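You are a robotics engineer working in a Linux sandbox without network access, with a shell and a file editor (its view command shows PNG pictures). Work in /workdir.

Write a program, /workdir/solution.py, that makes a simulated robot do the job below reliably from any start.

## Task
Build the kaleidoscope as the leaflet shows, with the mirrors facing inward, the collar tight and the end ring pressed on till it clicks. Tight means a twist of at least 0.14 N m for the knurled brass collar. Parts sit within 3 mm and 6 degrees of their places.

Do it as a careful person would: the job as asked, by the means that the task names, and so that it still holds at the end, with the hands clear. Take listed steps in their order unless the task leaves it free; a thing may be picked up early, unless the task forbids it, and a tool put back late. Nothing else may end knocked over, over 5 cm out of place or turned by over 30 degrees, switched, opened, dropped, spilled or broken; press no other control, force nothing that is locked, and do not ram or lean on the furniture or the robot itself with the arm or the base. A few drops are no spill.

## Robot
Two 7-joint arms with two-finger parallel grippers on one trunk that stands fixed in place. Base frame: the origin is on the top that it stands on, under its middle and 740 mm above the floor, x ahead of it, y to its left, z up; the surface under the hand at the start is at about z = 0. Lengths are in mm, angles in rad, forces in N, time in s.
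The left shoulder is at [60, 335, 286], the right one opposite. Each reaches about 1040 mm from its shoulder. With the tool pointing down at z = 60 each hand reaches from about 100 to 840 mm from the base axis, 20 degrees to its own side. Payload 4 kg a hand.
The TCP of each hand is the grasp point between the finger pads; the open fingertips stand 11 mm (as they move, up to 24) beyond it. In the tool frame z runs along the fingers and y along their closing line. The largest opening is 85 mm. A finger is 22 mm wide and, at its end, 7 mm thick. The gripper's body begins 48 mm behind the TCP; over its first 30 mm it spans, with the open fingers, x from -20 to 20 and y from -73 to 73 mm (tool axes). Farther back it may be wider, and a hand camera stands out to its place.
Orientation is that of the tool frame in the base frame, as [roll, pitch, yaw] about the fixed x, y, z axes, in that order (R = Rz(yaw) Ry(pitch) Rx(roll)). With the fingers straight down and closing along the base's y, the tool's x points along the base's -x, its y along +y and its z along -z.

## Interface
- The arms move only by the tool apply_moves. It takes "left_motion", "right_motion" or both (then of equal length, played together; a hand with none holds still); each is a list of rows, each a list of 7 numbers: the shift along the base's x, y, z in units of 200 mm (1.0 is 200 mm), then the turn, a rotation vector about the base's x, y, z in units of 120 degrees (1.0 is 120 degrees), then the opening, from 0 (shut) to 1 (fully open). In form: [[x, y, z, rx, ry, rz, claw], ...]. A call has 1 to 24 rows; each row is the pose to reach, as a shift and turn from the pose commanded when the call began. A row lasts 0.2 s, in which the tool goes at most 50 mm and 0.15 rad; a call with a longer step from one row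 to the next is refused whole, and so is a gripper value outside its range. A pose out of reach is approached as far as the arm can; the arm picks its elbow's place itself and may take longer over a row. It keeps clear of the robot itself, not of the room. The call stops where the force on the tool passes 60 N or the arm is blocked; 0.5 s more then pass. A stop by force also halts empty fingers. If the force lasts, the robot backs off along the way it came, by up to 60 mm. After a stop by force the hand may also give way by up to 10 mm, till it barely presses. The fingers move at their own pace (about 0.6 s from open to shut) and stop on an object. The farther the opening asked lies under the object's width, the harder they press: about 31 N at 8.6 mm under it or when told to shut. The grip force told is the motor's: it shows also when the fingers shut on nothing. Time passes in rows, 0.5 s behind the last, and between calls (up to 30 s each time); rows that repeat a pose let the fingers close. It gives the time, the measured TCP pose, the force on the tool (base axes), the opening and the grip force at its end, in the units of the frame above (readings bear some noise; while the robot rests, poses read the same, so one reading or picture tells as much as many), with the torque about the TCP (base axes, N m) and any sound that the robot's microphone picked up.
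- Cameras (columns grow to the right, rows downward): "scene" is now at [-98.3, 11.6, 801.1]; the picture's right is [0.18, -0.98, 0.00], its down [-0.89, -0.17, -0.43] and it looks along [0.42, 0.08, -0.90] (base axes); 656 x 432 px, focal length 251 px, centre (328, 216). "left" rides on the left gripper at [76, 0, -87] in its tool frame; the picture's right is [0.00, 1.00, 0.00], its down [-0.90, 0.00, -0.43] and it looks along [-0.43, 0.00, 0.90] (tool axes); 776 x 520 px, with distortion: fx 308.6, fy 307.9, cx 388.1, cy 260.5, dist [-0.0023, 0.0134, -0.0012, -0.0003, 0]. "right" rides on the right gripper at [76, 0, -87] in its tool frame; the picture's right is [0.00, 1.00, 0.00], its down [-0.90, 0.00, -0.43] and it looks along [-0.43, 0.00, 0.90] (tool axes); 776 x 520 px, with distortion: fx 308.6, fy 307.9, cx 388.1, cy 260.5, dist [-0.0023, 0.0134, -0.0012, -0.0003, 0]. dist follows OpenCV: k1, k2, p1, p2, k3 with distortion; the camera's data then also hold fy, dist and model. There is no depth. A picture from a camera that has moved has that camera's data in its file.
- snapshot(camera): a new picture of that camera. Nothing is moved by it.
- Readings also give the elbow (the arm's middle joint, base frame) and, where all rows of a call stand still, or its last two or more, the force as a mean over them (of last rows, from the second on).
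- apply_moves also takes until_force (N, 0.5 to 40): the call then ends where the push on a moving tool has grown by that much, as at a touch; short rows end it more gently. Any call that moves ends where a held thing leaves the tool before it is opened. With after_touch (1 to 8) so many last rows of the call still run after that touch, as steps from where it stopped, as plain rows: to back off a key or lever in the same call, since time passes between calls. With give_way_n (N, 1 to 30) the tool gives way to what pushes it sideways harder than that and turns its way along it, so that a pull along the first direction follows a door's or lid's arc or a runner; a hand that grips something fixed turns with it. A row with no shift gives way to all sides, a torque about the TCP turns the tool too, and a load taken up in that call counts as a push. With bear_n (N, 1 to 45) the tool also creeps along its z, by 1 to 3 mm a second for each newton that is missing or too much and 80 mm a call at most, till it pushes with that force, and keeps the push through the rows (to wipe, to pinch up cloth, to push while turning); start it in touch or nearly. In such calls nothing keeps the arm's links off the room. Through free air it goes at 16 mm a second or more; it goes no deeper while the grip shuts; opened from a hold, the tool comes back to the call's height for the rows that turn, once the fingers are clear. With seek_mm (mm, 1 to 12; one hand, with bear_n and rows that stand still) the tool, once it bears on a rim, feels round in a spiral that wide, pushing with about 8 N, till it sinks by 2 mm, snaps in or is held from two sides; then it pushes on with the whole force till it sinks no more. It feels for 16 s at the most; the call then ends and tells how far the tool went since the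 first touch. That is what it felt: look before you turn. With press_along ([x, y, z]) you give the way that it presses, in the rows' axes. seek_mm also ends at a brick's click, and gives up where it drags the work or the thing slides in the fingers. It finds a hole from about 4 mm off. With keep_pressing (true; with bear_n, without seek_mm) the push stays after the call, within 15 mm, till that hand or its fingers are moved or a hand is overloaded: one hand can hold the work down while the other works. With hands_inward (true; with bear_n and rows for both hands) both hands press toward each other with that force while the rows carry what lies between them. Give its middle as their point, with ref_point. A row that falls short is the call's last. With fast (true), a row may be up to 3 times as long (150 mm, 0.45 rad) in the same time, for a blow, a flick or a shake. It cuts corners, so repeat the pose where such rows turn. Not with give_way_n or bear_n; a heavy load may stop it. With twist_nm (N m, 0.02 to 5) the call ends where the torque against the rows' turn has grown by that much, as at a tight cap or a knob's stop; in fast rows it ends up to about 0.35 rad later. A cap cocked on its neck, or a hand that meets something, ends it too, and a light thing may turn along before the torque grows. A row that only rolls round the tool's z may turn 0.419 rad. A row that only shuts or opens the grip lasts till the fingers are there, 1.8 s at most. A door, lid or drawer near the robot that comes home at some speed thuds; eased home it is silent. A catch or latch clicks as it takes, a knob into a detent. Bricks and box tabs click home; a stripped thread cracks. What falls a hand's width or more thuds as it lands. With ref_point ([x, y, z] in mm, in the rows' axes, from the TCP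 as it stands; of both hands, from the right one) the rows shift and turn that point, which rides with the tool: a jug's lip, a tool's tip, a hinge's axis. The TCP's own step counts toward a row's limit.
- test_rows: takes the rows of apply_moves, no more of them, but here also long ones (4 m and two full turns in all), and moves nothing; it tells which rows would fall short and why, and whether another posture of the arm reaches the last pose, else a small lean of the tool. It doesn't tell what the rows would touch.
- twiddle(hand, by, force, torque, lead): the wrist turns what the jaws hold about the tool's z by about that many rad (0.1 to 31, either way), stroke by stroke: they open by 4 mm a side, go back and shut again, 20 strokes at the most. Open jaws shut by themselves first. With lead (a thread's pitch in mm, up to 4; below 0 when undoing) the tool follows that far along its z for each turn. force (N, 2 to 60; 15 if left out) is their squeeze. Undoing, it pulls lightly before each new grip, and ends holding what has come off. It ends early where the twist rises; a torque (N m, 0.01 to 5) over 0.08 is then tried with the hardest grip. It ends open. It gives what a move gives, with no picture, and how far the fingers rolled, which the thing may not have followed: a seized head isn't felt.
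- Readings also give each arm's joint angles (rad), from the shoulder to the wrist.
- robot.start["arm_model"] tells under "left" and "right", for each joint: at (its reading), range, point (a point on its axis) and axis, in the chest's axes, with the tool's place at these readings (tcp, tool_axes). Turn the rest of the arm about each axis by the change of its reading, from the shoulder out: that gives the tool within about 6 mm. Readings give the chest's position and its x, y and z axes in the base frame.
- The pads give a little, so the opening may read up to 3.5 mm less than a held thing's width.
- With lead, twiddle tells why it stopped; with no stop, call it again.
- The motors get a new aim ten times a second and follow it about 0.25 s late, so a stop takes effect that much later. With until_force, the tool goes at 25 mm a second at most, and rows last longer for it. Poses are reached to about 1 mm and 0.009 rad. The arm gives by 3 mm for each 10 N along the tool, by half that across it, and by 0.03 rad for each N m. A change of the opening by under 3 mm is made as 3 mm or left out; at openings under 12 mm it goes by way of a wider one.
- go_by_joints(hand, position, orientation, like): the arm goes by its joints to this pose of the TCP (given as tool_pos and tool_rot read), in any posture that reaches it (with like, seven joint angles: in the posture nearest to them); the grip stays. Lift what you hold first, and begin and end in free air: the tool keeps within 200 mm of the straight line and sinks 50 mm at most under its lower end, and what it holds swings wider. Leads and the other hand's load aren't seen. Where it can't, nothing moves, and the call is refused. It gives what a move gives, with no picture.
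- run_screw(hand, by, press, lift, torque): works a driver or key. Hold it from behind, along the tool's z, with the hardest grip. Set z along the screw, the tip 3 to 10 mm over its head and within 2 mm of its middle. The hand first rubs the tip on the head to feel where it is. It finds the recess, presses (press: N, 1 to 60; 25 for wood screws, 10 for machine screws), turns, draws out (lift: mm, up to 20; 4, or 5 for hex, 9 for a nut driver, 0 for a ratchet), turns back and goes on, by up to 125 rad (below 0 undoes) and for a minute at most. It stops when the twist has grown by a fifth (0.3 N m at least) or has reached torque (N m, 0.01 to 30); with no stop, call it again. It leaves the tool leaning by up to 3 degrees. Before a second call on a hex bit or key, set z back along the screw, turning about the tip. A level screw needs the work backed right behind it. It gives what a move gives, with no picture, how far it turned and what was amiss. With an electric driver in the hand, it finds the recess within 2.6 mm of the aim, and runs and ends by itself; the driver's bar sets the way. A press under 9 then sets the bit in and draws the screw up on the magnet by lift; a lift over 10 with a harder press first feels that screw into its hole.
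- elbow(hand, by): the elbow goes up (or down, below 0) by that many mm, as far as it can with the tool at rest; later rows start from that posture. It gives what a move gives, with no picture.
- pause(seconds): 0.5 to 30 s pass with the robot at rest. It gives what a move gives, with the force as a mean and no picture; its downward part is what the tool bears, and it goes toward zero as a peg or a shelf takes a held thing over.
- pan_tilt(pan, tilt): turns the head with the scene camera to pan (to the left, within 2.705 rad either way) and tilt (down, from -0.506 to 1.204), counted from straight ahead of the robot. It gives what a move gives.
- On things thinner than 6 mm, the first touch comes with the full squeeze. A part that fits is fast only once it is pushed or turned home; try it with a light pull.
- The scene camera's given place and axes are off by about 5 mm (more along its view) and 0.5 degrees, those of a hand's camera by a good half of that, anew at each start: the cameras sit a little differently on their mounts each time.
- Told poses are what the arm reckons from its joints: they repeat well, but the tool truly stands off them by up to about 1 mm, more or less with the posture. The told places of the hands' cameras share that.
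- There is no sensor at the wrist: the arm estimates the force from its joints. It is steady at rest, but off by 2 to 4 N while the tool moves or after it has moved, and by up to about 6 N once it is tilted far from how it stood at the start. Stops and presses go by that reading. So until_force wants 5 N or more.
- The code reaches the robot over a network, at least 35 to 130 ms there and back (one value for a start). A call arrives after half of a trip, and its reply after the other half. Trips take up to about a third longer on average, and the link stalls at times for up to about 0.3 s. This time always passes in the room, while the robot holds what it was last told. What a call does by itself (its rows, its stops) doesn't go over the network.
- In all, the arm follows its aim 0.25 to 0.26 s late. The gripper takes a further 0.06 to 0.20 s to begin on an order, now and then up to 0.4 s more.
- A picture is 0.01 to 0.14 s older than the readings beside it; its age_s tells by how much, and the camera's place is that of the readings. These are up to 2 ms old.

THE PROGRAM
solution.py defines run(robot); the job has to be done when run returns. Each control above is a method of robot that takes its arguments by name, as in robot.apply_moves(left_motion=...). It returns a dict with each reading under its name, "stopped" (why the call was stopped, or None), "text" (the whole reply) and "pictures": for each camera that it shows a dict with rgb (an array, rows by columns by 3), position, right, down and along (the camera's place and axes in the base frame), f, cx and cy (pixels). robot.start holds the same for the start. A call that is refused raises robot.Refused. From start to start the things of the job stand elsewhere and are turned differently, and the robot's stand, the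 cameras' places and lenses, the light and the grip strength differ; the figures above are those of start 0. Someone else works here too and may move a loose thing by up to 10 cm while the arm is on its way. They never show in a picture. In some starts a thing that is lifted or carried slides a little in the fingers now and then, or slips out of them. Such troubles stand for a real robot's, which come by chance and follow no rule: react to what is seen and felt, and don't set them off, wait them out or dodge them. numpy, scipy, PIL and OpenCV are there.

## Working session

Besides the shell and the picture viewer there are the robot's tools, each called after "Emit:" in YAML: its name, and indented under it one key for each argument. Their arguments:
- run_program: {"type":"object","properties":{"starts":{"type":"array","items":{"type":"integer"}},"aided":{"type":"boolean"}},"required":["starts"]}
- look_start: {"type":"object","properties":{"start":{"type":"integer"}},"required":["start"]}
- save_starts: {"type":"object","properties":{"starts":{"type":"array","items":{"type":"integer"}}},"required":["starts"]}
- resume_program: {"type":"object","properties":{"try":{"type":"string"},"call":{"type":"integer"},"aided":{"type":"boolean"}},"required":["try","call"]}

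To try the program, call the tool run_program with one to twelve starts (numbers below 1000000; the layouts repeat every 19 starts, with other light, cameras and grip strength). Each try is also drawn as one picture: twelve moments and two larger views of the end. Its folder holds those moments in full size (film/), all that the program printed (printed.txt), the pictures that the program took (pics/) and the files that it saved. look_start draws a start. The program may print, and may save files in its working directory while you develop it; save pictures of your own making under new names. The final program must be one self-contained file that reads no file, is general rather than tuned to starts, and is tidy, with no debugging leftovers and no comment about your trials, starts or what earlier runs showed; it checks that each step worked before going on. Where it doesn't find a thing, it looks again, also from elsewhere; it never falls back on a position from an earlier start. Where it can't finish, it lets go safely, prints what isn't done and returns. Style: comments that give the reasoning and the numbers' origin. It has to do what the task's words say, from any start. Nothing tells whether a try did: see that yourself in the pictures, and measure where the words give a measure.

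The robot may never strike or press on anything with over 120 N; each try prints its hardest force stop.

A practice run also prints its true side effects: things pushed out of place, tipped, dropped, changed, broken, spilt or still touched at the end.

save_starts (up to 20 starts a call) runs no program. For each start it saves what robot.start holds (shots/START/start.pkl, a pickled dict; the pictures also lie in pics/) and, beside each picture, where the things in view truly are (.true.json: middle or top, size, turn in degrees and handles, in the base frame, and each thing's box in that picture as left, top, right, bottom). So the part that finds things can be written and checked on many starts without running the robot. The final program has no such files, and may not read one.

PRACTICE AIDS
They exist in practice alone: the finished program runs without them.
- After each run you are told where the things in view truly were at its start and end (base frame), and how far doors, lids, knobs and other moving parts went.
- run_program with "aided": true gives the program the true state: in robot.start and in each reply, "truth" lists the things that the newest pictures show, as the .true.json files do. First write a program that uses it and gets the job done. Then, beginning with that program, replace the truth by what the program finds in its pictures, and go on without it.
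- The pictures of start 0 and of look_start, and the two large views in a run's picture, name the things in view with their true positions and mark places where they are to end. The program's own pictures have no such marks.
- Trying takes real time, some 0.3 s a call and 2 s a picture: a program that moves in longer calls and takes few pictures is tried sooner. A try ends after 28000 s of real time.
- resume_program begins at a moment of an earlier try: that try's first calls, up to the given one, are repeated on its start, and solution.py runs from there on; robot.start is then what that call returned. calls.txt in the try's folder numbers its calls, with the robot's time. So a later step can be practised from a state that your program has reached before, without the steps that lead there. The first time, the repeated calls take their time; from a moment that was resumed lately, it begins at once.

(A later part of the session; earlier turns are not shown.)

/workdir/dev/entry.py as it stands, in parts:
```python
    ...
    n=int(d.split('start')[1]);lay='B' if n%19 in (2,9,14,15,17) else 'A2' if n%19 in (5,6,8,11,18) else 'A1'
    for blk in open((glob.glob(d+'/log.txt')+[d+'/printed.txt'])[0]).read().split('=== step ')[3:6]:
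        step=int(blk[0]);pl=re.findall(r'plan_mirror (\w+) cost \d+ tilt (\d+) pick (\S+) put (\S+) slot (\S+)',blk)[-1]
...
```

```bash
cd /workdir; sed -n 1,270p src/60_job.py
```

```text
def grip_point(part, tilt):
    """The point between the pads (tool axes) at which a round part is pinched by a tool tilted so far.

    On a tilted hand it lies towards the 22 mm wide finger's lower corner, so far that the pad still
    reaches half the part's depth under it.
    """
    t = np.radians(tilt)
    x = 11 - part.depth / max(2 * np.sin(t), part.depth / 11)
    return np.array([x, 0, fingertip(part.width) - (part.depth - (11 - x) * np.sin(t)) / np.cos(t)])


def holding(point, place, az, tilt):
    """The tool pose that has `point` (tool axes) at `place`."""
    return place - tool_axes(az, tilt) @ point, az, tilt


def overlook(point, place, az, tilt):
    """From 45 mm ahead and 15 mm above that, the camera sees the barrel's top past what is held."""
    return holding(point, place + 45 * unit(az) + 15 * UP, az, tilt)


class Plan(NamedTuple):
    cost: float
    arm: Arm
    tilt: float
    pick: float  # azimuth at the pick
    put: float  # azimuth at the barrel


class Job:
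    """The leaflet's steps, each checked before the next."""

    def __init__(self, robot):
        self.rig = Rig(robot)
        self.space = None
        self.arm = None  # the arm at work
        self.stack = RIM, RIM_Z  # outline of the last thing on the barrel, and the height that it counts from
        self.axis = None  # where the latest part was aimed
        self.slots = []  # azimuths of the barrel's empty slots
        self.way_back = None  # where the thing in the hand was taken, and how far it was lifted

    # Finding one's way about

    def find_bench(self):
        picture = self.rig.robot.start["pictures"]["scene"]
        for pan in (0.0, 0.7, -0.7, 1.4, -1.4, None):
            origin, yaw, score = find_board(View(picture))
            # The board's whole outline is worth 1.5, the barrel 0.5; the arms hide some of the outline.
            if score > 1.1:
                self.space = Space(self.rig, origin, yaw)
                return
            if pan is not None:
                self.rig.call("pan_tilt", pan=pan, tilt=1.1)
                picture = self.rig.call("snapshot", camera="scene")["pictures"]["scene"]
        raise Trouble("the board with the barrel is not in sight")

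    @property
    def stack_top(self):
        return self.space.posts["barrel"][3]

    def grow_stack(self, top):
        self.space.posts["barrel"] = (*self.space.posts["barrel"][:3], max(top, self.stack_top))

    def easiest(self, arm, poses_at, opening, at):
        """(strain, azimuth) of the least awkward way to take the poses that `poses_at` gives for an azimuth."""
        return min((self.space.strain(arm, poses_at(az), opening, at, arm is not self.arm), az)
                   for az in self.space.yaw + np.arange(0, 360, 15))

    def look_at(self, target, ahead, left, below, roll=None):
        """A picture of `target` from the easiest side, or from as near to that roll of the wrist as is easy."""
        arm = self.arm
        poses = [viewpoint(target, az, tilt, ahead + below * np.tan(np.radians(tilt)), left, below)
                 for tilt in (0, 12, 24) for az in range(0, 360, 15)]
        costs = [self.space.strain(arm, [pose], arm.opening) + pose[2]
                 + (0 if roll is None else 0.3 * abs(arm.roll(*pose) - roll)) for pose in poses]
        if np.isinf(min(costs)):
            return None
        self.space.travel(arm, poses[np.argmin(costs)])
        return arm.look()

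    def beside_barrel(self, arm):
        """Whether this arm's foot stands so near the barrel that its shoulder cramps a hand there."""
        return np.linalg.norm((arm.shoulder - self.space.origin)[:2]) < 190

    def take_over(self, arm):
        """Makes this arm the one at work, with the other one well away from the barrel."""
        self.withdraw()
        self.arm, space, other = arm, self.space, self.rig.other(arm)
        if self.beside_barrel(other):
            space.stand_aside(other)
        else:
            space.make_way(arm, [(space.to_base(0, 0, z), az, 0) for z in (180, 290) for az in range(0, 360, 90)], 50)
        if arm.mount is None:
            self.calibrate()

    def withdraw(self):
        """Lifts the working hand clear of all that stands on the board; a far-reaching arm also draws in."""
        arm = self.arm
        if arm:
            out = (arm.place - arm.shoulder) * [1, 1, 0]
            arm.shift(max(0.0, 230 - arm.place[2]) * UP)
            arm.shift(max(0.0, 290 - arm.place[2]) * UP - out * max(0.0, 1 - 520 / np.linalg.norm(out)))

    def calibrate(self):
        """Finds the hand camera's true mount, and the barrel's axis, from views of the barrel's top.

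        Views from opposite sides tell the camera's offset, views from two heights its lean.
        """
        arm, space, (edges, z) = self.arm, self.space, self.stack
        arm.opening = 85.0
        side = 110 if arm.roll(*arm.pose) > 0 else -110
        guess, search, views, sightings = space.to_base(0, 0, z), 40, [], []
        for ahead, left, below, roll in ((50, 0, 220, side), (15, 20, 130, side), (55, -45, 140, 0), (10, 45, 170, 0),
                                         (55, -20, 130, -side), (15, 25, 210, -side), (40, 0, 180, 0), (40, 0, 150, side)):
            view = self.look_at(guess + edges[0].height * UP, ahead, left, below, roll)
            # The camera's error along its view makes the top look up to 10 mm nearer or farther than it is.
            seen = view and max((fit_round(view, edges, guess + error * UP, search) for error in (0, -5, 5, -10, 10)),
                                key=lambda seen: seen.quality - 0.3 * abs(seen.growth))
            if seen and seen.quality > 0.6:
                guess, search = np.array([*seen.bottom[:2], z]), 10
                space.origin[:2] = guess[:2]
                views.append(view)
                sightings.append(seen)
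            if len(views) == 6:
                break
        if len(views) < 5:
            raise Trouble("the barrel's top could not be made out")
        arm.mount, centre, spread = calibrate(views, sightings, guess)
        if spread > 0.5:
            raise Trouble("the views of the barrel do not agree")
        space.origin[:2] = centre[:2]
        if edges is RIM:
            slot = slot_direction(views, centre)
            self.slots = [slot, slot + 120, slot + 240]
            # The barrel's hexagonal foot keys it to the board, so its slots also give the board's exact yaw.
            space.yaw += np.clip((slot - space.yaw + 30) % 60 - 30, -3, 3)

    def barrel_axis(self, view):
        """The barrel's axis as this view has it: the arm's own error differs by up to 1 mm between postures."""
        edges, z = self.stack
        seen = fit_round(view, edges, self.space.to_base(0, 0, z))
        return seen.bottom * [1, 1, 0] if seen.quality > 0.5 else self.space.origin

    def attempt(self, step, *arguments):
        for _ in range(6):
            try:
                return step(*arguments)
            except Miss as miss:
                why = miss
                self.arm.shift(max(0.0, 230 - self.arm.place[2]) * UP)
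        raise Trouble(why)

    # The mirrors

    def plan_mirror(self, arm, y, top, back, slots):
        """How to take the strip at `top` to one of these slots so that its back, now facing `back`, faces out."""
        space, plans = self.space, []
        point = np.array([0, 0, fingertip(3) - MIRROR_GRIP])
        # The fingers must close across the strip, but the hand is free to tilt in its plane.
        for side, tilt in product((90, -90), (0, 20, 30)):
            grasp = holding(point, top, back + side, tilt)
            cost = space.strain(arm, [grasp, moved(grasp, 140 * UP), self.beside(top, back, back + side)], 25,
                                [("mirror", y), ("rack", y)], arm is not self.arm)
            for slot in slots:
                poses = [holding(point, space.to_base(0, 0, z) + SLOT_RADIUS * unit(slot), slot + side, tilt)
                         for z in np.linspace(MIRROR_SEATED + MIRROR_GRIP, RIM_Z + MIRROR_LENGTH + 26, 3)]
                strain = space.strain(arm, poses, 14, ["barrel"], arm is not self.arm)
                plans.append((Plan(cost + strain + 3 * abs(tilt), arm, tilt, back + side, slot + side), slot))
        return min(plans, key=lambda plan: plan[0].cost)

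    @staticmethod
    def beside(top, back, az):
        """A viewpoint along a strip in the rack, far enough to one side to show that side's colour."""
        return viewpoint(top + 30 * unit(back), az, 0, 60, 0, 150)

    def choose_arm(self):
        space = self.space

        def cost(arm):
            return sum(self.plan_mirror(arm, y, space.to_base(RACK_X, y, MIRROR_TOP), space.yaw, [space.yaw + slot])[0].cost
                       for y, slot in zip(RACK_YS, (60, 180, 300)))

        self.take_over(min(self.rig.arms, key=lambda arm: (self.beside_barrel(arm), cost(arm))))

    def take_mirror(self, y):
        """Lifts the strip at rack place y out; returns the plan, its slot and its top in tool axes."""
        arm, space = self.arm, self.space
        guess = space.to_base(RACK_X, y, MIRROR_TOP)
        arm.opening = 25.0
        for back in (space.yaw, space.yaw + 180):
            plan, slot = self.plan_mirror(arm, y, guess, back, self.slots)
            if np.isinf(plan.cost):
                continue
            space.travel(arm, self.beside(guess, back, plan.pick))
            view = arm.look()
            top = find_strip(view, guess, plan.pick, (15, 15))
            if top is not None and shows_blue(view, top, plan.pick, mat_colour(view, space)):
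                break
        else:
            raise Miss("no strip with a blue back is within reach in the rack")
        space.posts["mirror", y] = (*space.to_board(top)[:2], MIRROR_HALF, MIRROR_TOP)
        point = np.array([0, 0, fingertip(3) - MIRROR_GRIP])
        grasp = holding(point, top, plan.pick, plan.tilt)
        space.travel(arm, moved(grasp, 25 * UP), [grasp, moved(grasp, 140 * UP)])
        if arm.feel(grasp[0] - arm.place, 4, 6) and arm.place[2] > grasp[0][2] + 3:
            raise Miss("the fingers met something over the strip")
        arm.settle(point, top, (1.0, 0.7, 1.0))
        arm.grip(0)
        if not 1.5 < arm.width < 4:
            arm.grip(25)
            raise Miss("the fingers did not close on the strip")
        strip = (top - np.linspace(0, MIRROR_LENGTH - 10, 8)[:, None] * UP - arm.place) @ arm.axes * [1, 0, 1]
        arm.hold(np.c_[strip[2:], np.full(6, MIRROR_HALF)])
        self.way_back = arm.pose, 140
        space.posts.pop(("mirror", y), None)
        # Slowly till its foot has left the rack, then up till it hangs over the other strips.
        arm.rows([(z * UP, np.zeros(3)) for z in (5, 11, 18, 26, 35, 55, 85, 120, 150)])
        return plan, slot, strip[0]

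    def enter_slot(self, plan, slot, top):
        """Brings the held strip's foot into the slot's mouth, which leaves it about 0.4 mm to each side."""
        arm, space, az, tilt = self.arm, self.space, plan.put, plan.tilt
        foot = top - MIRROR_LENGTH * UP @ tool_axes(az, tilt)
        # Aim and landing are each about 0.2 mm off, so later tries spread out by steps of that play.
        for along, out in 2 * ((0, 0), (0, 0.3), (0, -0.3), (0.6, 0.1), (-0.6, 0.1), (0, 0.6), (0.6, -0.4), (-0.6, -0.4)):
            mouth = space.to_base(0, 0, RIM_Z) + SLOT_RADIUS * unit(slot)
            # The strips already in stand 12 mm proud of the rim.
            hover = holding(foot, mouth + 26 * UP, az, tilt)
            space.travel(arm, hover, [moved(hover, (MIRROR_GRIP - MIRROR_LENGTH - 14) * UP)])
            view = arm.look()
            seen = strip_in_hand(view, arm.place, arm.axes, top, plan.tilt)
            if seen is None:
                continue
            # A lean of under a degree may be the picture's error, and the slot's play takes it.
            foot, tilt = seen[0], seen[1] if abs(seen[1] - plan.tilt) > 1 else plan.tilt
            mouth = self.barrel_axis(view) + RIM_Z * UP + (SLOT_AIM + out) * unit(slot) + along * unit(az)
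            if abs(tilt - arm.tilt) > 1 or np.linalg.norm((mouth - arm.where(foot))[:2]) > 2:
                arm.go(holding(foot, mouth + 17 * UP, az, tilt))
            arm.level(az, tilt)
            if not arm.feel(mouth + 2.5 * UP - arm.where(foot), 2):
                arm.settle(foot, mouth + 2 * UP, (0.35, 0.18, 0.8))
                arm.feel(-7 * UP, 0.6)
                if arm.where(foot)[2] < RIM_Z - 3:
                    return
            arm.shift(18 * UP)
        raise Trouble("the strip does not enter its slot")

    def fit_mirror(self, y):
        arm, space = self.arm, self.space
        plan, slot, top = self.take_mirror(y)
        self.enter_slot(plan, slot, top)
        # Down till the fingertips are level with the seated strips' tops; it slides the rest by itself.
        for _ in range(3):
            rest = min(arm.where([x, 0, fingertip(3)])[2] for x in (-11, 11)) - (MIRROR_SEATED + 0.5)
            if rest < 3 or not arm.feel(-rest * UP, 5, 7):
                break
        arm.let_go(14)
        self.slots.remove(slot)
        self.grow_stack(MIRROR_SEATED)
        seated = space.to_base(0, 0, MIRROR_SEATED) + SLOT_AIM * unit(slot)
        for _ in range(3):
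            arm.shift(30 * UP)
            # From here each mm that it stands too high moves its far end by 0.7 mm in the picture.
            seen = find_strip(arm.look(), seated, plan.put, (12, 2))
            if seen is not None and np.linalg.norm(seen - seated) < 1.6:
                return
            arm.grip(0)
            arm.feel(seated - 3 * UP - arm.where([0, 0, fingertip(0)]), 2, 8)
```

```bash
cd /workdir; sed -n 270,520p src/60_job.py; cat src/95_dev.py
```

```text
            arm.feel(seated - 3 * UP - arm.where([0, 0, fingertip(0)]), 2, 8)
        raise Trouble("the strip does not sit in its slot")

    # The round parts

    def plan_part(self, part, bottom):
        """The arm, tilt and azimuths for a part. Its tilt holds from pick to put, so that the part stays level."""
        plans = []
        landing = self.space.to_base(0, 0, part.landing + part.pinch)
        clear = self.space.to_base(0, 0, max(self.stack_top, part.landing) + part.pinch + SLIDE)
        for arm in sorted(self.rig.arms, key=lambda arm: arm is not self.arm):
            for tilt in range(0, 41, 5):
                # Upright is best, and a change of hands costs a camera's calibration.
                cost = tilt + 15 * (arm is not self.arm)
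                if plans and cost > min(plan.cost for plan in plans):
                    break
                point = grip_point(part, tilt)
                pick = self.easiest(arm, lambda az: [holding(point, bottom + z * UP, az, tilt) for z in (part.pinch, part.pinch + HOVER)],
                                    part.width + 16, [part.name, ("post", part.name)])
                put = self.easiest(arm, lambda az: [holding(point, landing, az, tilt), overlook(point, clear, az, tilt)],
                                   part.width + 10, ["barrel"])
                plans.append(Plan(cost + pick[0] + put[0], arm, tilt, pick[1], put[1]))
        plan = min(plans, key=lambda plan: plan.cost)
        if np.isinf(plan.cost):
            raise Trouble("neither hand has room to take it")
        return plan

    def search(self, part, near):
        """Looks about for a part that is not where it was thought to be, the nearest places first."""
        space = self.space
        self.arm.opening = 85.0
        places = [space.to_base(x, y, BOARD_TOP) for x in (-70, 60) for y in (-230, -90, 90, 230)]
        for target, roll in [(near, 90), (near, -90)] + [(p, None) for p in sorted(places, key=lambda p: np.linalg.norm(p - near))]:
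            view = self.look_at(np.array([*target[:2], BOARD_TOP]), 60, 0, 270, roll)
            seen = view and spot(view, part, space)
            if seen:
                return seen.bottom
        raise Trouble("it is nowhere in sight")

    def take_part(self, part):
        """Lifts a round part; returns the plan and the pinched point of its axis in tool axes."""
        space = self.space
        bottom = space.to_base(*space.posts[part.name][:2], space.posts[part.name][3] - part.height)
        for _ in range(6):
            # Off its post, a pane leaves the fingertips no room under it.
            held = part if bottom[2] > BOARD_TOP + 1 else part._replace(depth=min(part.depth, part.pinch))
            plan = self.plan_part(held, bottom)
            if plan.arm is not self.arm:
                self.take_over(plan.arm)
                continue
            arm, point = self.arm, grip_point(held, plan.tilt)
            arm.opening = part.width + 16
            grasp = holding(point, bottom + part.pinch * UP, plan.pick, plan.tilt)
            space.travel(arm, moved(grasp, HOVER * UP), [grasp])
            # Someone may have moved it meanwhile, so it is only taken where the last look shows it.
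            seen = spot(arm.look(), part, space)
            expected, bottom = bottom, seen.bottom if seen else self.search(part, bottom)
            space.note(part, bottom)
            if seen and np.linalg.norm(bottom - expected) < 5:
                break
        else:
            raise Miss("it does not stay where it is seen")
        pinch = bottom + part.pinch * UP
        if arm.feel(pinch - arm.where(point), 5, 6) and arm.where(point)[2] > pinch[2] + 2:
            # Something unknown stands under a fingertip, so the next plan has to turn the fingers away from here.
            for side in (1, -1):
                x, y, z = space.to_board(arm.where([0, side * (arm.opening / 2 + 4), fingertip(arm.opening)]))
                space.posts["touched", part.name, side] = (x, y, 2, z)
            raise Miss("the fingers met something beside it")
        arm.settle(point, pinch, (0.8, 0.6, 0.4))
        arm.grip(0)
        if abs(arm.width - part.width) > 2.5:
            arm.grip(min(85, part.width + 16))
            raise Miss("the fingers did not close on it")
        rim = bottom + (5 - SLIDE) * UP + (part.width / 2 - 5) * unit(np.arange(0, 360, 45))
        arm.hold(np.c_[(rim - arm.place) @ arm.axes, np.full(len(rim), 5.0)])
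        self.way_back = arm.pose, HOVER
        point = (pinch - arm.place) @ arm.axes * [1, 0, 1]
        arm.rows([(z * UP, np.zeros(3)) for z in (6, 20, HOVER)])
        return plan, point

    def land_part(self, part, plan, point):
        """Lowers the held part on to the barrel till it rests there, and lets go."""
        arm, space, az, tilt = self.arm, self.space, plan.put, plan.tilt
        clear = (max(self.stack_top, part.landing) + part.pinch + SLIDE) * UP

        def excess():
            return arm.where(point)[2] - part.pinch - part.landing

        for _ in range(2):
            space.travel(arm, overlook(point, space.origin + clear, az, tilt), [holding(point, space.origin + clear, az, tilt)])
            # The frosted pane lies loose by over a millimetre, so the ring is aimed at the barrel itself.
            self.axis = space.origin if part is RING else self.barrel_axis(arm.look())
            arm.go(holding(point, self.axis + clear + 6 * UP, az, tilt))
            arm.level(az, tilt)
            arm.settle(point, self.axis + clear + 3 * UP, (0.3, 0.3, 1.0))
            # 8 N carry it over a chamfer; the arm gives 2.5 mm before the push is that large.
            if not arm.feel(-(SLIDE - 1) * UP, 2, 8):
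                arm.feel(-(excess() + 5.5) * UP, 1, 8)
            # Resting too high, it has caught on a rim or has slid down in the fingers. Feeling round cures
            # the first; the rims that it could not leave that way stand 14 mm or more over its landing.
            if excess() > 2:
                arm.rows([(np.zeros(3), np.zeros(3))] * 2, bear_n=9, seek_mm=3)
            if excess() < 12:
                arm.let_go(part.width + 10)
                return
            arm.shift(25 * UP)
        self.put_back()
        raise Miss("it does not go on to the barrel")

    def lies_in_place(self, part, z, looks):
        """Whether the part's outline shows on the barrel's axis with its bottom at z, in one of so many looks."""
        arm, place = self.arm, self.axis + z * UP
        arm.shift(max(0.0, z + part.height + 35 - arm.place[2]) * UP)
        for roll in (None, 0, 90, -90)[:looks]:
            view = self.look_at(place + part.height * UP, 40, 0, 150, roll)
            seen = view and fit_round(view, part.seated, place, 4)
            # The parts have up to 1.5 mm of play; a height error of 4 mm shows as 0.7 mm of growth.
            if seen and seen.quality > 0.5 and np.linalg.norm(seen.bottom - place) < 2.2 and seen.growth < 0.9:
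                return True
        return False

    def centre_part(self, part):
        """Shuts the fingers to the part's width from two sides, so that it drops home if it sits on a rim."""
        arm, point = self.arm, grip_point(part, 0)
        pinch = self.axis + (part.landing + part.pinch + 0.7) * UP
        _, az = self.easiest(arm, lambda az: [holding(point, pinch, az + d, 0) for d in (-35, 35)], 85, ["barrel"])
        for d in (-35, 35, -35):
            arm.opening = 85.0
            self.space.travel(arm, holding(point, pinch + 40 * UP, az + d, 0))
            if not arm.feel(pinch + 2 * UP - arm.where(point), 4, 6):
                arm.settle(point, pinch, (0.6, 0.3, 0.4))
                arm.grip(part.width + 0.5)
                arm.grip(part.width + 14)
            arm.shift(40 * UP)

    def fit_part(self, part):
        space, self.axis = self.space, self.space.origin
        try:
            self.land_part(part, *self.take_part(part))
        except Slip:
            # It has fallen straight down: on to the barrel, where it may still go home, or else on to the board.
            below = np.array([*self.arm.place[:2], BOARD_TOP])
            on_post = np.linalg.norm((space.to_board(below) - part.home)[:2]) < POST_RADIUS
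            space.note(part, np.array([*below[:2], part.home[2] if on_post else BOARD_TOP]))
            if np.linalg.norm((below - space.origin)[:2]) > 60:
                raise
            self.centre_part(part)
            if not self.lies_in_place(part, part.landing if part in (COLLAR, RING) else part.seat, 2):
                space.note(part, self.search(part, below))
                raise
        for remedies in (2, 1, 0):
            if part is COLLAR:
                self.tighten()
            if part is RING:
                self.press_ring()
            self.grow_stack(part.seat + part.height)
            if self.lies_in_place(part, part.seat, 3):
                break
            if not remedies or part in (COLLAR, RING):
                raise Trouble("it does not lie in its place")
            self.centre_part(part)
        del space.posts[part.name]
        self.stack = part.seated, part.seat

    def tighten(self):
        """Screws the collar down, in strokes over the widest turn that the hand has room for."""
        arm, space = self.arm, self.space
        place = self.axis + (COLLAR.landing + COLLAR.pinch + grip_point(COLLAR, 0)[2]) * UP
        facing = azimuth(place - arm.shoulder) + 180  # the azimuth at which the last joint is at zero
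        rolls = np.arange(-140, 141, 10)
        strains = np.array([space.strain(arm, [(place, facing + roll, 0)], 72, ["barrel"]) for roll in rolls])
        # A stroke of up to 150 degrees goes straight forward; a longer one would first roll back.
        gain, first, last = max((rolls[j] - rolls[i] - 3 * strains[i:j + 1].max(), rolls[j], rolls[i])
                                for i in range(len(rolls)) for j in range(i + 3, min(i + 16, len(rolls))))
        if np.isinf(gain):
            raise Trouble("the hand has no room to turn it")
        space.make_way(arm, [(place, facing + roll, 0) for roll in range(last, first + 1, 10)])
        rolled, stops = 0.0, 0
        while stops < 2:
            # The thread is three turns long.
            if rolled > 5 * 2 * np.pi:
                raise Trouble("it turns without getting tight")
            arm.opening = COLLAR.width + 14
            arm.go((place - min(rolled / (2 * np.pi), 3) * PITCH * UP, facing + first, 0))
            reply = self.rig.call("twiddle", hand=arm.name, by=float(np.radians(first - last)), force=20,
                                  torque=TIGHT, lead=PITCH)
            rolled += max(reply["fingers rolled"], 0.5)
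            # One stop may be a knock or noise: it is tight when the next stroke meets the torque at once, too.
            stops = stops + 1 if "torque asked for" in (reply["stopped"] or "") else 0
            if stops == 2 and reply["fingers rolled"] > 0.6:
                stops = 1

    def press_ring(self):
        """Presses the ring home with both fingertips on its top: held by its sides, it would slide in the grip."""
        arm, top = self.arm, self.axis + (RING.landing + RING.height) * UP
        # Opened by 45 mm, the 7 mm thick fingertips stand on the middle of its face.
        tip = np.array([0, 0, fingertip(45)])
        _, az = self.easiest(arm, lambda az: [holding(tip, top, az, 0)], 45, ["barrel"])
        arm.shift(28 * UP)
        arm.opening = 45.0
        self.space.travel(arm, holding(tip, top + 10 * UP, az, 0))
        arm.level(az, 0)
        arm.settle(tip, top + 5 * UP, (0.6, 0.6, 1.0))
        arm.feel(-11 * UP)
        # Arm and fingers give about 4 mm for each 10 N, so the push grows to 25, 35 and 45 N.
        clicked = any("heard:" in arm.shift(-depth * UP, 1)["text"] for depth in (10, 4, 4))
        arm.shift(15 * UP, 5)
        if not clicked:
            raise Trouble("it does not click")

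    # Ending

    def put_back(self):
        """Sets what is in the hand down where it was taken."""
        arm, (pose, lift) = self.arm, self.way_back
        self.withdraw()
        self.space.travel(arm, moved(pose, lift * UP))
        arm.feel(-lift * UP, 5)
        arm.let_go(arm.width + 14)

    def clear_away(self):
        if self.arm and len(self.arm.load):
            self.put_back()
        self.withdraw()


def run(robot):
    job = Job(robot)
    steps = [("finding the board", job.find_bench), ("finding the barrel", job.choose_arm)]
    steps += [(f"mirror {n}", job.fit_mirror, y) for n, y in enumerate(RACK_YS, 1)]
    steps += [(part.name, job.fit_part, part) for part in ROUND_PARTS]
    for n, (name, *step) in enumerate(steps):
        try:
            job.attempt(*step)
        except (Trouble, robot.Refused) as trouble:
            print(f"Stopped at {name}: {trouble}. Not done: {', '.join(later[0] for later in steps[n:])}.")
            break
    else:
        print("The kaleidoscope is built.")
    try:
        job.clear_away()
    except (Trouble, robot.Refused) as trouble:
        print(f"The hand could not be taken clear: {trouble}.")


# ---- dev logging ----
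import time as _t
np.set_printoptions(precision=2, suppress=True, linewidth=200)
_N = [0]
_LOG = open('log.txt', 'w')
_print = print
def print(*a):
    _print(*a, file=_LOG, flush=True)
    if str(a[0]).startswith(('!!!', 'Stopped', 'The ')): _print(*a)
def _wrap(owner, name, fmt):
    f = getattr(owner, name) if not isinstance(owner, dict) else owner[name]
    def g(*a, **k):
        t = _t.process_time()
        r = f(*a, **k)
        m = fmt(r, *a, **k)
        if m: print('   ', name, m, '[%.1fs]' % (_t.process_time() - t) if _t.process_time() - t > .5 else '')
        return r
    if isinstance(owner, dict): owner[name] = g
    else: setattr(owner, name, g)
_call = Rig.call
def _logcall(self, control, **a):
    r = _call(self, control, **a); _N[0] += 1
    h = a.get('hand') or a.get('camera') or ('left' if 'left_motion' in a else 'right')
    if control == 'snapshot':
        print('#%d snap %s' % (_N[0], h))
        if h in ('left', 'right') and 'truth' in r:
            arm = self.arms[h == 'right']
            for t in r['truth']:
                if len(arm.load) and np.linalg.norm(t['centre'] - arm.place) < 75 and t['centre'][2] > 182: print('    TRUE', t['name'], (t['centre'] - arm.place) @ turn(arm.az), 'tilt', t.get('tilt'))
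        return r
    ex = ['TOUCH' if 'as much as was asked' in l else l[:150] for l in r['text'].split('\n') if not l.startswith(('left_', 'right_', 'chest', 'head', 'time_s', 'left joints', 'right joints'))]
    rows = a.get(h + '_motion')
    if rows and len(rows) == 3 and rows[1] == rows[2] and not ex: return r
    if h in ('left', 'right'):
        arm = self.arms[h == 'right']
        print('#%d %s t%.0f %s%s' % (_N[0], h[0].upper(), r['time_s'], control if control != 'apply_moves' else 'n%d' % len(rows), ' uf%g' % a['until_force'] if 'until_force' in a else ''),
              arm.place.round(1), 'az%.1f tl%.1f roll%.0f q7 %.0f sw%.0f' % (arm.az, arm.tilt, arm.roll(*arm.pose), np.degrees(arm.read('joint angles')[6]), np.degrees(arm.swivel)),
              np.degrees(arm.read('joint angles')[:6]).round() if h == 'right' or control != 'apply_moves' else '', 'F', r[h + '_force'], 'w', arm.width, *ex)
    return r
Rig.call = _logcall
_G = globals()
_s = lambda r: r and '%s q%.2f g%.2f' % (r.bottom, r.quality, r.growth)
_wrap(_G, 'find_board', lambda r, *a: str(r))
_wrap(_G, 'fit_round', lambda r, v, e, g, search=3: search < 6 and _s(r) + ' d %s' % (r.bottom - g)[:2])
_wrap(_G, 'spot', lambda r, v, p, s: p.name + ' ' + (_s(r) + ' board %s' % s.to_board(r.bottom) if r else 'NONE'))
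_wrap(_G, 'calibrate', lambda r, *a: '%s %s %s %.2f' % (r[0][:3], r[0][3:] * 1000, r[1], r[2]) + ''.join('\n        ' + _s(s) for s in a[1]))
_wrap(_G, 'slot_direction', lambda r, *a: '%.2f' % r)
_wrap(_G, 'find_strip', lambda r, v, g, az, _: 'NONE' if r is None else str((r - g) @ turn(az)))
_wrap(_G, 'shows_blue', lambda r, *a: str(r))
_wrap(_G, 'strip_in_hand', lambda r, v, p, t, top, tilt: 'top %s -> %s' % (top, r))
_wrap(Arm, 'settle', lambda r, a, p, g, t: '#%d err %s' % (_N[0], (a.where(p) - g) @ turn(a.az)))
_wrap(Space, 'plan', lambda r, s, a, g: 'gap %.0f rows %d' % (r[0], len(r[1])) if r[0] < 20 else '')
_wrap(Space, 'make_way', lambda r, *a: 'MOVED' if r else '')
_wrap(Job, 'plan_part', lambda r, j, p, b: '%s cost %.0f %s tilt %d pick %.0f put %.0f' % (p.name, r.cost, r.arm.name, r.tilt, r.pick, r.put))
_wrap(Job, 'plan_mirror', lambda r, j, a, *_: '%s cost %.0f tilt %d pick %.0f put %.0f slot %.0f' % (a.name, r[0].cost, r[0].tilt, r[0].pick, r[0].put, r[1]))
_wrap(Job, 'lies_in_place', lambda r, j, p, *a: p.name + ' ' + str(r))
_wrap(Job, 'centre_part', lambda r, *a: 'done')
_wrap(Job, 'land_part', lambda r, j, p, pl, pt: 'bottom %.1f (landing %.1f)' % (j.arm.where(pt)[2] - p.pinch, p.landing))
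_wrap(Job, 'search', lambda r, j, p, n: '%s -> %s' % (p.name, j.space.to_board(r)))
_Miss = Miss.__init__
def _miss(self, *a): print('!!! MISS #%d' % _N[0], *a); _Miss(self, *a)
Miss.__init__ = _miss
import pickle as _pk
_V = []
_look = Arm.look
def _look2(self):
    v = _look(self); v.tag = _N[0]
    _V.append(dict(kind='look', call=_N[0], arm=self.name, mount=self.mount, place=self.place, axes=self.axes, width=self.width))
    _pk.dump(_V, open('vision.pkl', 'wb'))
    return v
Arm.look = _look2
def _keep(name):
    f = _G[name]
    def g(view, *a, **k):
        _V.append(dict(kind=name, call=getattr(view, 'tag', 0), args=[x.name if isinstance(x, Part) else (x.origin.copy(), x.yaw) if isinstance(x, Space) else [tuple(e) for e in x] if isinstance(x, tuple) and isinstance(x[0], Edge) else np.copy(x) for x in a]))
        _pk.dump(_V, open('vision.pkl', 'wb'))
        return f(view, *a, **k)
    _G[name] = g
for _n in ('strip_in_hand', 'spot', 'fit_round', 'find_strip'): _keep(_n)

_attempt = Job.attempt
_STEP = [0]
RESUME = None
def _attempt2(self, step, *a):
    n = _STEP[0]; _STEP[0] += 1
    if RESUME:
        st = _pk.loads(RESUME)
        if n < st['step']: return
        if n == st['step']:
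            _N[0] = st['call']
            self.space = Space.__new__(Space); self.space.__dict__.update(st['space'], rig=self.rig)
            for arm, d in zip(self.rig.arms, st['arms']): arm.__dict__.update(d)
            self.arm = self.rig.arms[st['arm'] == 'right']
            self.stack = tuple(Edge(*e) for e in st['stack'][0]), st['stack'][1]
            self.slots = st['slots']
    if self.arm:
        st = dict(step=n, call=_N[0], space={k: v for k, v in self.space.__dict__.items() if k != 'rig'},
                  arms=[{k: v for k, v in arm.__dict__.items() if k != 'rig'} for arm in self.rig.arms],
                  arm=self.arm.name, stack=([tuple(e) for e in self.stack[0]], self.stack[1]), slots=self.slots)
        _pk.dump(st, open('state_%d_%d.pkl' % (n, _N[0]), 'wb'))
    print('=== step', n, 'after call', _N[0])
    return _attempt(self, step, *a)
Job.attempt = _attempt2
_arm_init = Arm.__init__
def _arm_init2(self, rig, name):
    if RESUME:
        self.rig = rig; self.__dict__.update(_pk.loads(RESUME)['arms'][name == 'right'])
    else: _arm_init(self, rig, name)
Arm.__init__ = _arm_init2
```

```bash
cd /workdir; grep -n "src/" dev/*.py | head -20; cat dev/sub.py; cat dev/summ.py; cat dev/x_drop.py; cat dev/x_dropround.py; ls runs | tail -30; awk 'length > 120' src/[0-8]*.py | wc -l
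```

```text
dev/fake.py:3:exec(''.join(open(f).read() for f in sorted(glob.glob('/workdir/src/[0-8]*.py'))))
dev/load.py:2:exec(''.join(open(f).read() for f in sorted(glob.glob('/workdir/src/[0-8]*.py'))))
dev/sub.py:2:    f='/workdir/src/'+f if '/' not in f else f
dev/t_board.py:2:src=''.join(open(f).read() for f in sorted(glob.glob('src/[0-2]*.py')))
dev/t_plan.py:2:exec(''.join(open(f).read() for f in sorted(glob.glob('src/[0-4]*.py'))))
def sub(f, a, b):
    f='/workdir/src/'+f if '/' not in f else f
    s=open(f).read(); assert s.count(a)==1, (f,s.count(a),a); open(f,'w').write(s.replace(a,b))
import sys,glob,re
import numpy as np
H={'collar':(80,170),'clear pane':(-20,-115),'chip dish':(-20,-210),'frosted pane':(70,-115),'end ring':(70,-210)}
for d in sorted(sum([glob.glob('/workdir/runs/%s_start*'%a) for a in sys.argv[1:]],[])):
    L=open(d+'/log.txt').read().split('\n');ev=[];tries=[0];step=0;sw=0
    for l in L:
        if l.startswith('=== step'): step=int(l.split()[2])
        if 'MISS' in l: ev.append('s%d %s'%(step,l[9:40]))
        if l.startswith('Stopped'): ev.append(l)
        m=re.search(r'spot (.*?) (NONE|\[.*q([\d.]+).*board \[(.*)\])',l)
        if m:
            if m[2]=='NONE': ev.append(m[1]+' NONE')
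            else:
                p=np.array(m[4].split(),float)
                if np.hypot(*(p[:2]-H[m[1]]))>4: ev.append('%s at %s'%(m[1],p.round()))
                if float(m[3])<.62: ev.append('%s q%s'%(m[1],m[3]))
        m=re.search(r'land_part bottom ([\d.]+) \(landing ([\d.]+)',l)
        if m and abs(float(m[1])-float(m[2]))>2: ev.append('s%d landed %+.1f'%(step,float(m[1])-float(m[2])))
        m=re.search(r'strip_in_hand top \[(.*?)\] -> (None|\(array\(\[(.*?)\]\), (?:np.float64\()?([-\d.]+))',l)
        if m:
            if m[2]=='None': ev.append('s%d strip None'%step)
            else:
                t=np.array(m[1].split(),float);f=np.array(m[3].split(','),float)
                sl=np.linalg.norm(f-t)-122
                if abs(sl)>2.5: ev.append('s%d slid %.0f'%(step,sl))
            tries+= [0]*(step+1-len(tries));tries[step]+=1
        if re.search(r'lies_in_place .* False|centre_part|find_strip NONE|shows_blue False|search ',l): ev.append('s%d %s'%(step,l.strip()[:40]))
        if 'felt' in l or 'seek' in l: ev.append('s%d SEEK'%step)
        m=re.search(r' sw(-?\d+)',l)
        if m and step>1: sw=max(sw,abs(int(m[1])))
    print(d.split('/')[-1],'tries',tries[2:],'sw',sw,'|',' ; '.join(ev))

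# experiment: let go of each strip somewhere on its way
_rows = Arm.rows
_R = np.random.default_rng()
_H = []
def _rows2(self, steps, **o):
    if len(steps) == 9 and len(self.load):
        h = _R.choice([40, 55, 70, 90, 120, 150, 150]); _H.append(h)
        steps = [s for s in steps if s[0][2] < h] + [(h * UP, np.zeros(3))]
    return _rows(self, steps, **o)
Arm.rows = _rows2
def _drop(self, y):
    arm = self.arm
    plan, slot, top = self.take_mirror(y)
    share = 0
    if _H[-1] == 150:
        share = _R.uniform(0.1, 0.6)
        arm.shift((self.space.origin - arm.place) * [share, share, 0])
    arm.let_go(13)
    self.rig.call('pause', seconds=1.5)
    arm.shift(max(0, 260 - arm.place[2]) * UP)
    arm.opening = 85.0
    self.look_at(self.space.to_base(RACK_X, y, 20), 60, 0, 300)
    print('!!! dropped', y, _H[-1], round(share, 2))
    for t in self.rig.reply['truth']:
        if 'mirror' in t['name']: print('!!!   ', self.space.to_board(np.array(t['centre'])).round(), {k: v for k, v in t.items() if k not in ('name', 'centre', 'box', 'size')})
Job.fit_mirror = _drop
Job.fit_part = lambda s, p: None

# experiment: let go of each round part once, early on its way
_R = np.random.default_rng()
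Job.fit_mirror = lambda s, y: None
_DONE = set()
_land = Job.land_part
def _land2(self, part, plan, point):
    arm, space = self.arm, self.space
    if part.name not in _DONE:
        _DONE.add(part.name)
        clear = (max(self.stack_top, part.landing) + part.pinch + SLIDE) * UP
        n = _R.choice([0, 0, 1, 2, 4, 6])
        if n: arm.follow(space.plan(arm, overlook(point, space.origin + clear, plan.put, plan.tilt))[1][:n])
        else: arm.shift(-_R.uniform(0, 20) * UP)
        at = space.to_board(arm.where(point)) - [0, 0, part.pinch]
        arm.let_go(part.width + 10)
        self.rig.call('pause', seconds=1)
        arm.look()
        print('!!! dropped', part.name, at.round(), [(space.to_board(np.array(t['centre'])).round().tolist(), t.get('tilt')) for t in self.rig.reply['truth'] if part.name.split()[0] in t['name']])
        raise Slip('test')
    return _land(self, part, plan, point)
Job.land_part = _land2
030_start22
030_start28
030_start33
030_start36
031_start21
031_start23
031_start24
031_start25
031_start26
031_start27
031_start29
031_start33
031_start47
031_start52
031_start53
031_start55
032_start0
032_start15
032_start3
032_start5
032_start6
032_start9
033_start0
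033_start15
033_start17
033_start3
033_start4
033_start5
033_start6
033_start9
16
```

```bash
cd /workdir; grep -H "!!! MISS" runs/*/log.txt runs/*/printed.txt 2>/dev/null | grep -v "^runs/03[23]" | grep -i slip | sed 's/\/log.txt//; s/\/printed.txt//' | sort -u
```

```text
runs/024_start2:!!! MISS it slipped out of the fingers
runs/025_start2:!!! MISS it slipped out of the fingers
runs/030_start16:!!! MISS #19 it slipped out of the fingers
runs/030_start22:!!! MISS #19 it slipped out of the fingers
runs/030_start2:!!! MISS #38 it slipped out of the fingers
runs/030_start36:!!! MISS #24 it slipped out of the fingers
runs/031_start33:!!! MISS #79 it slipped out of the fingers
runs/031_start47:!!! MISS #90 it slipped out of the fingers
```

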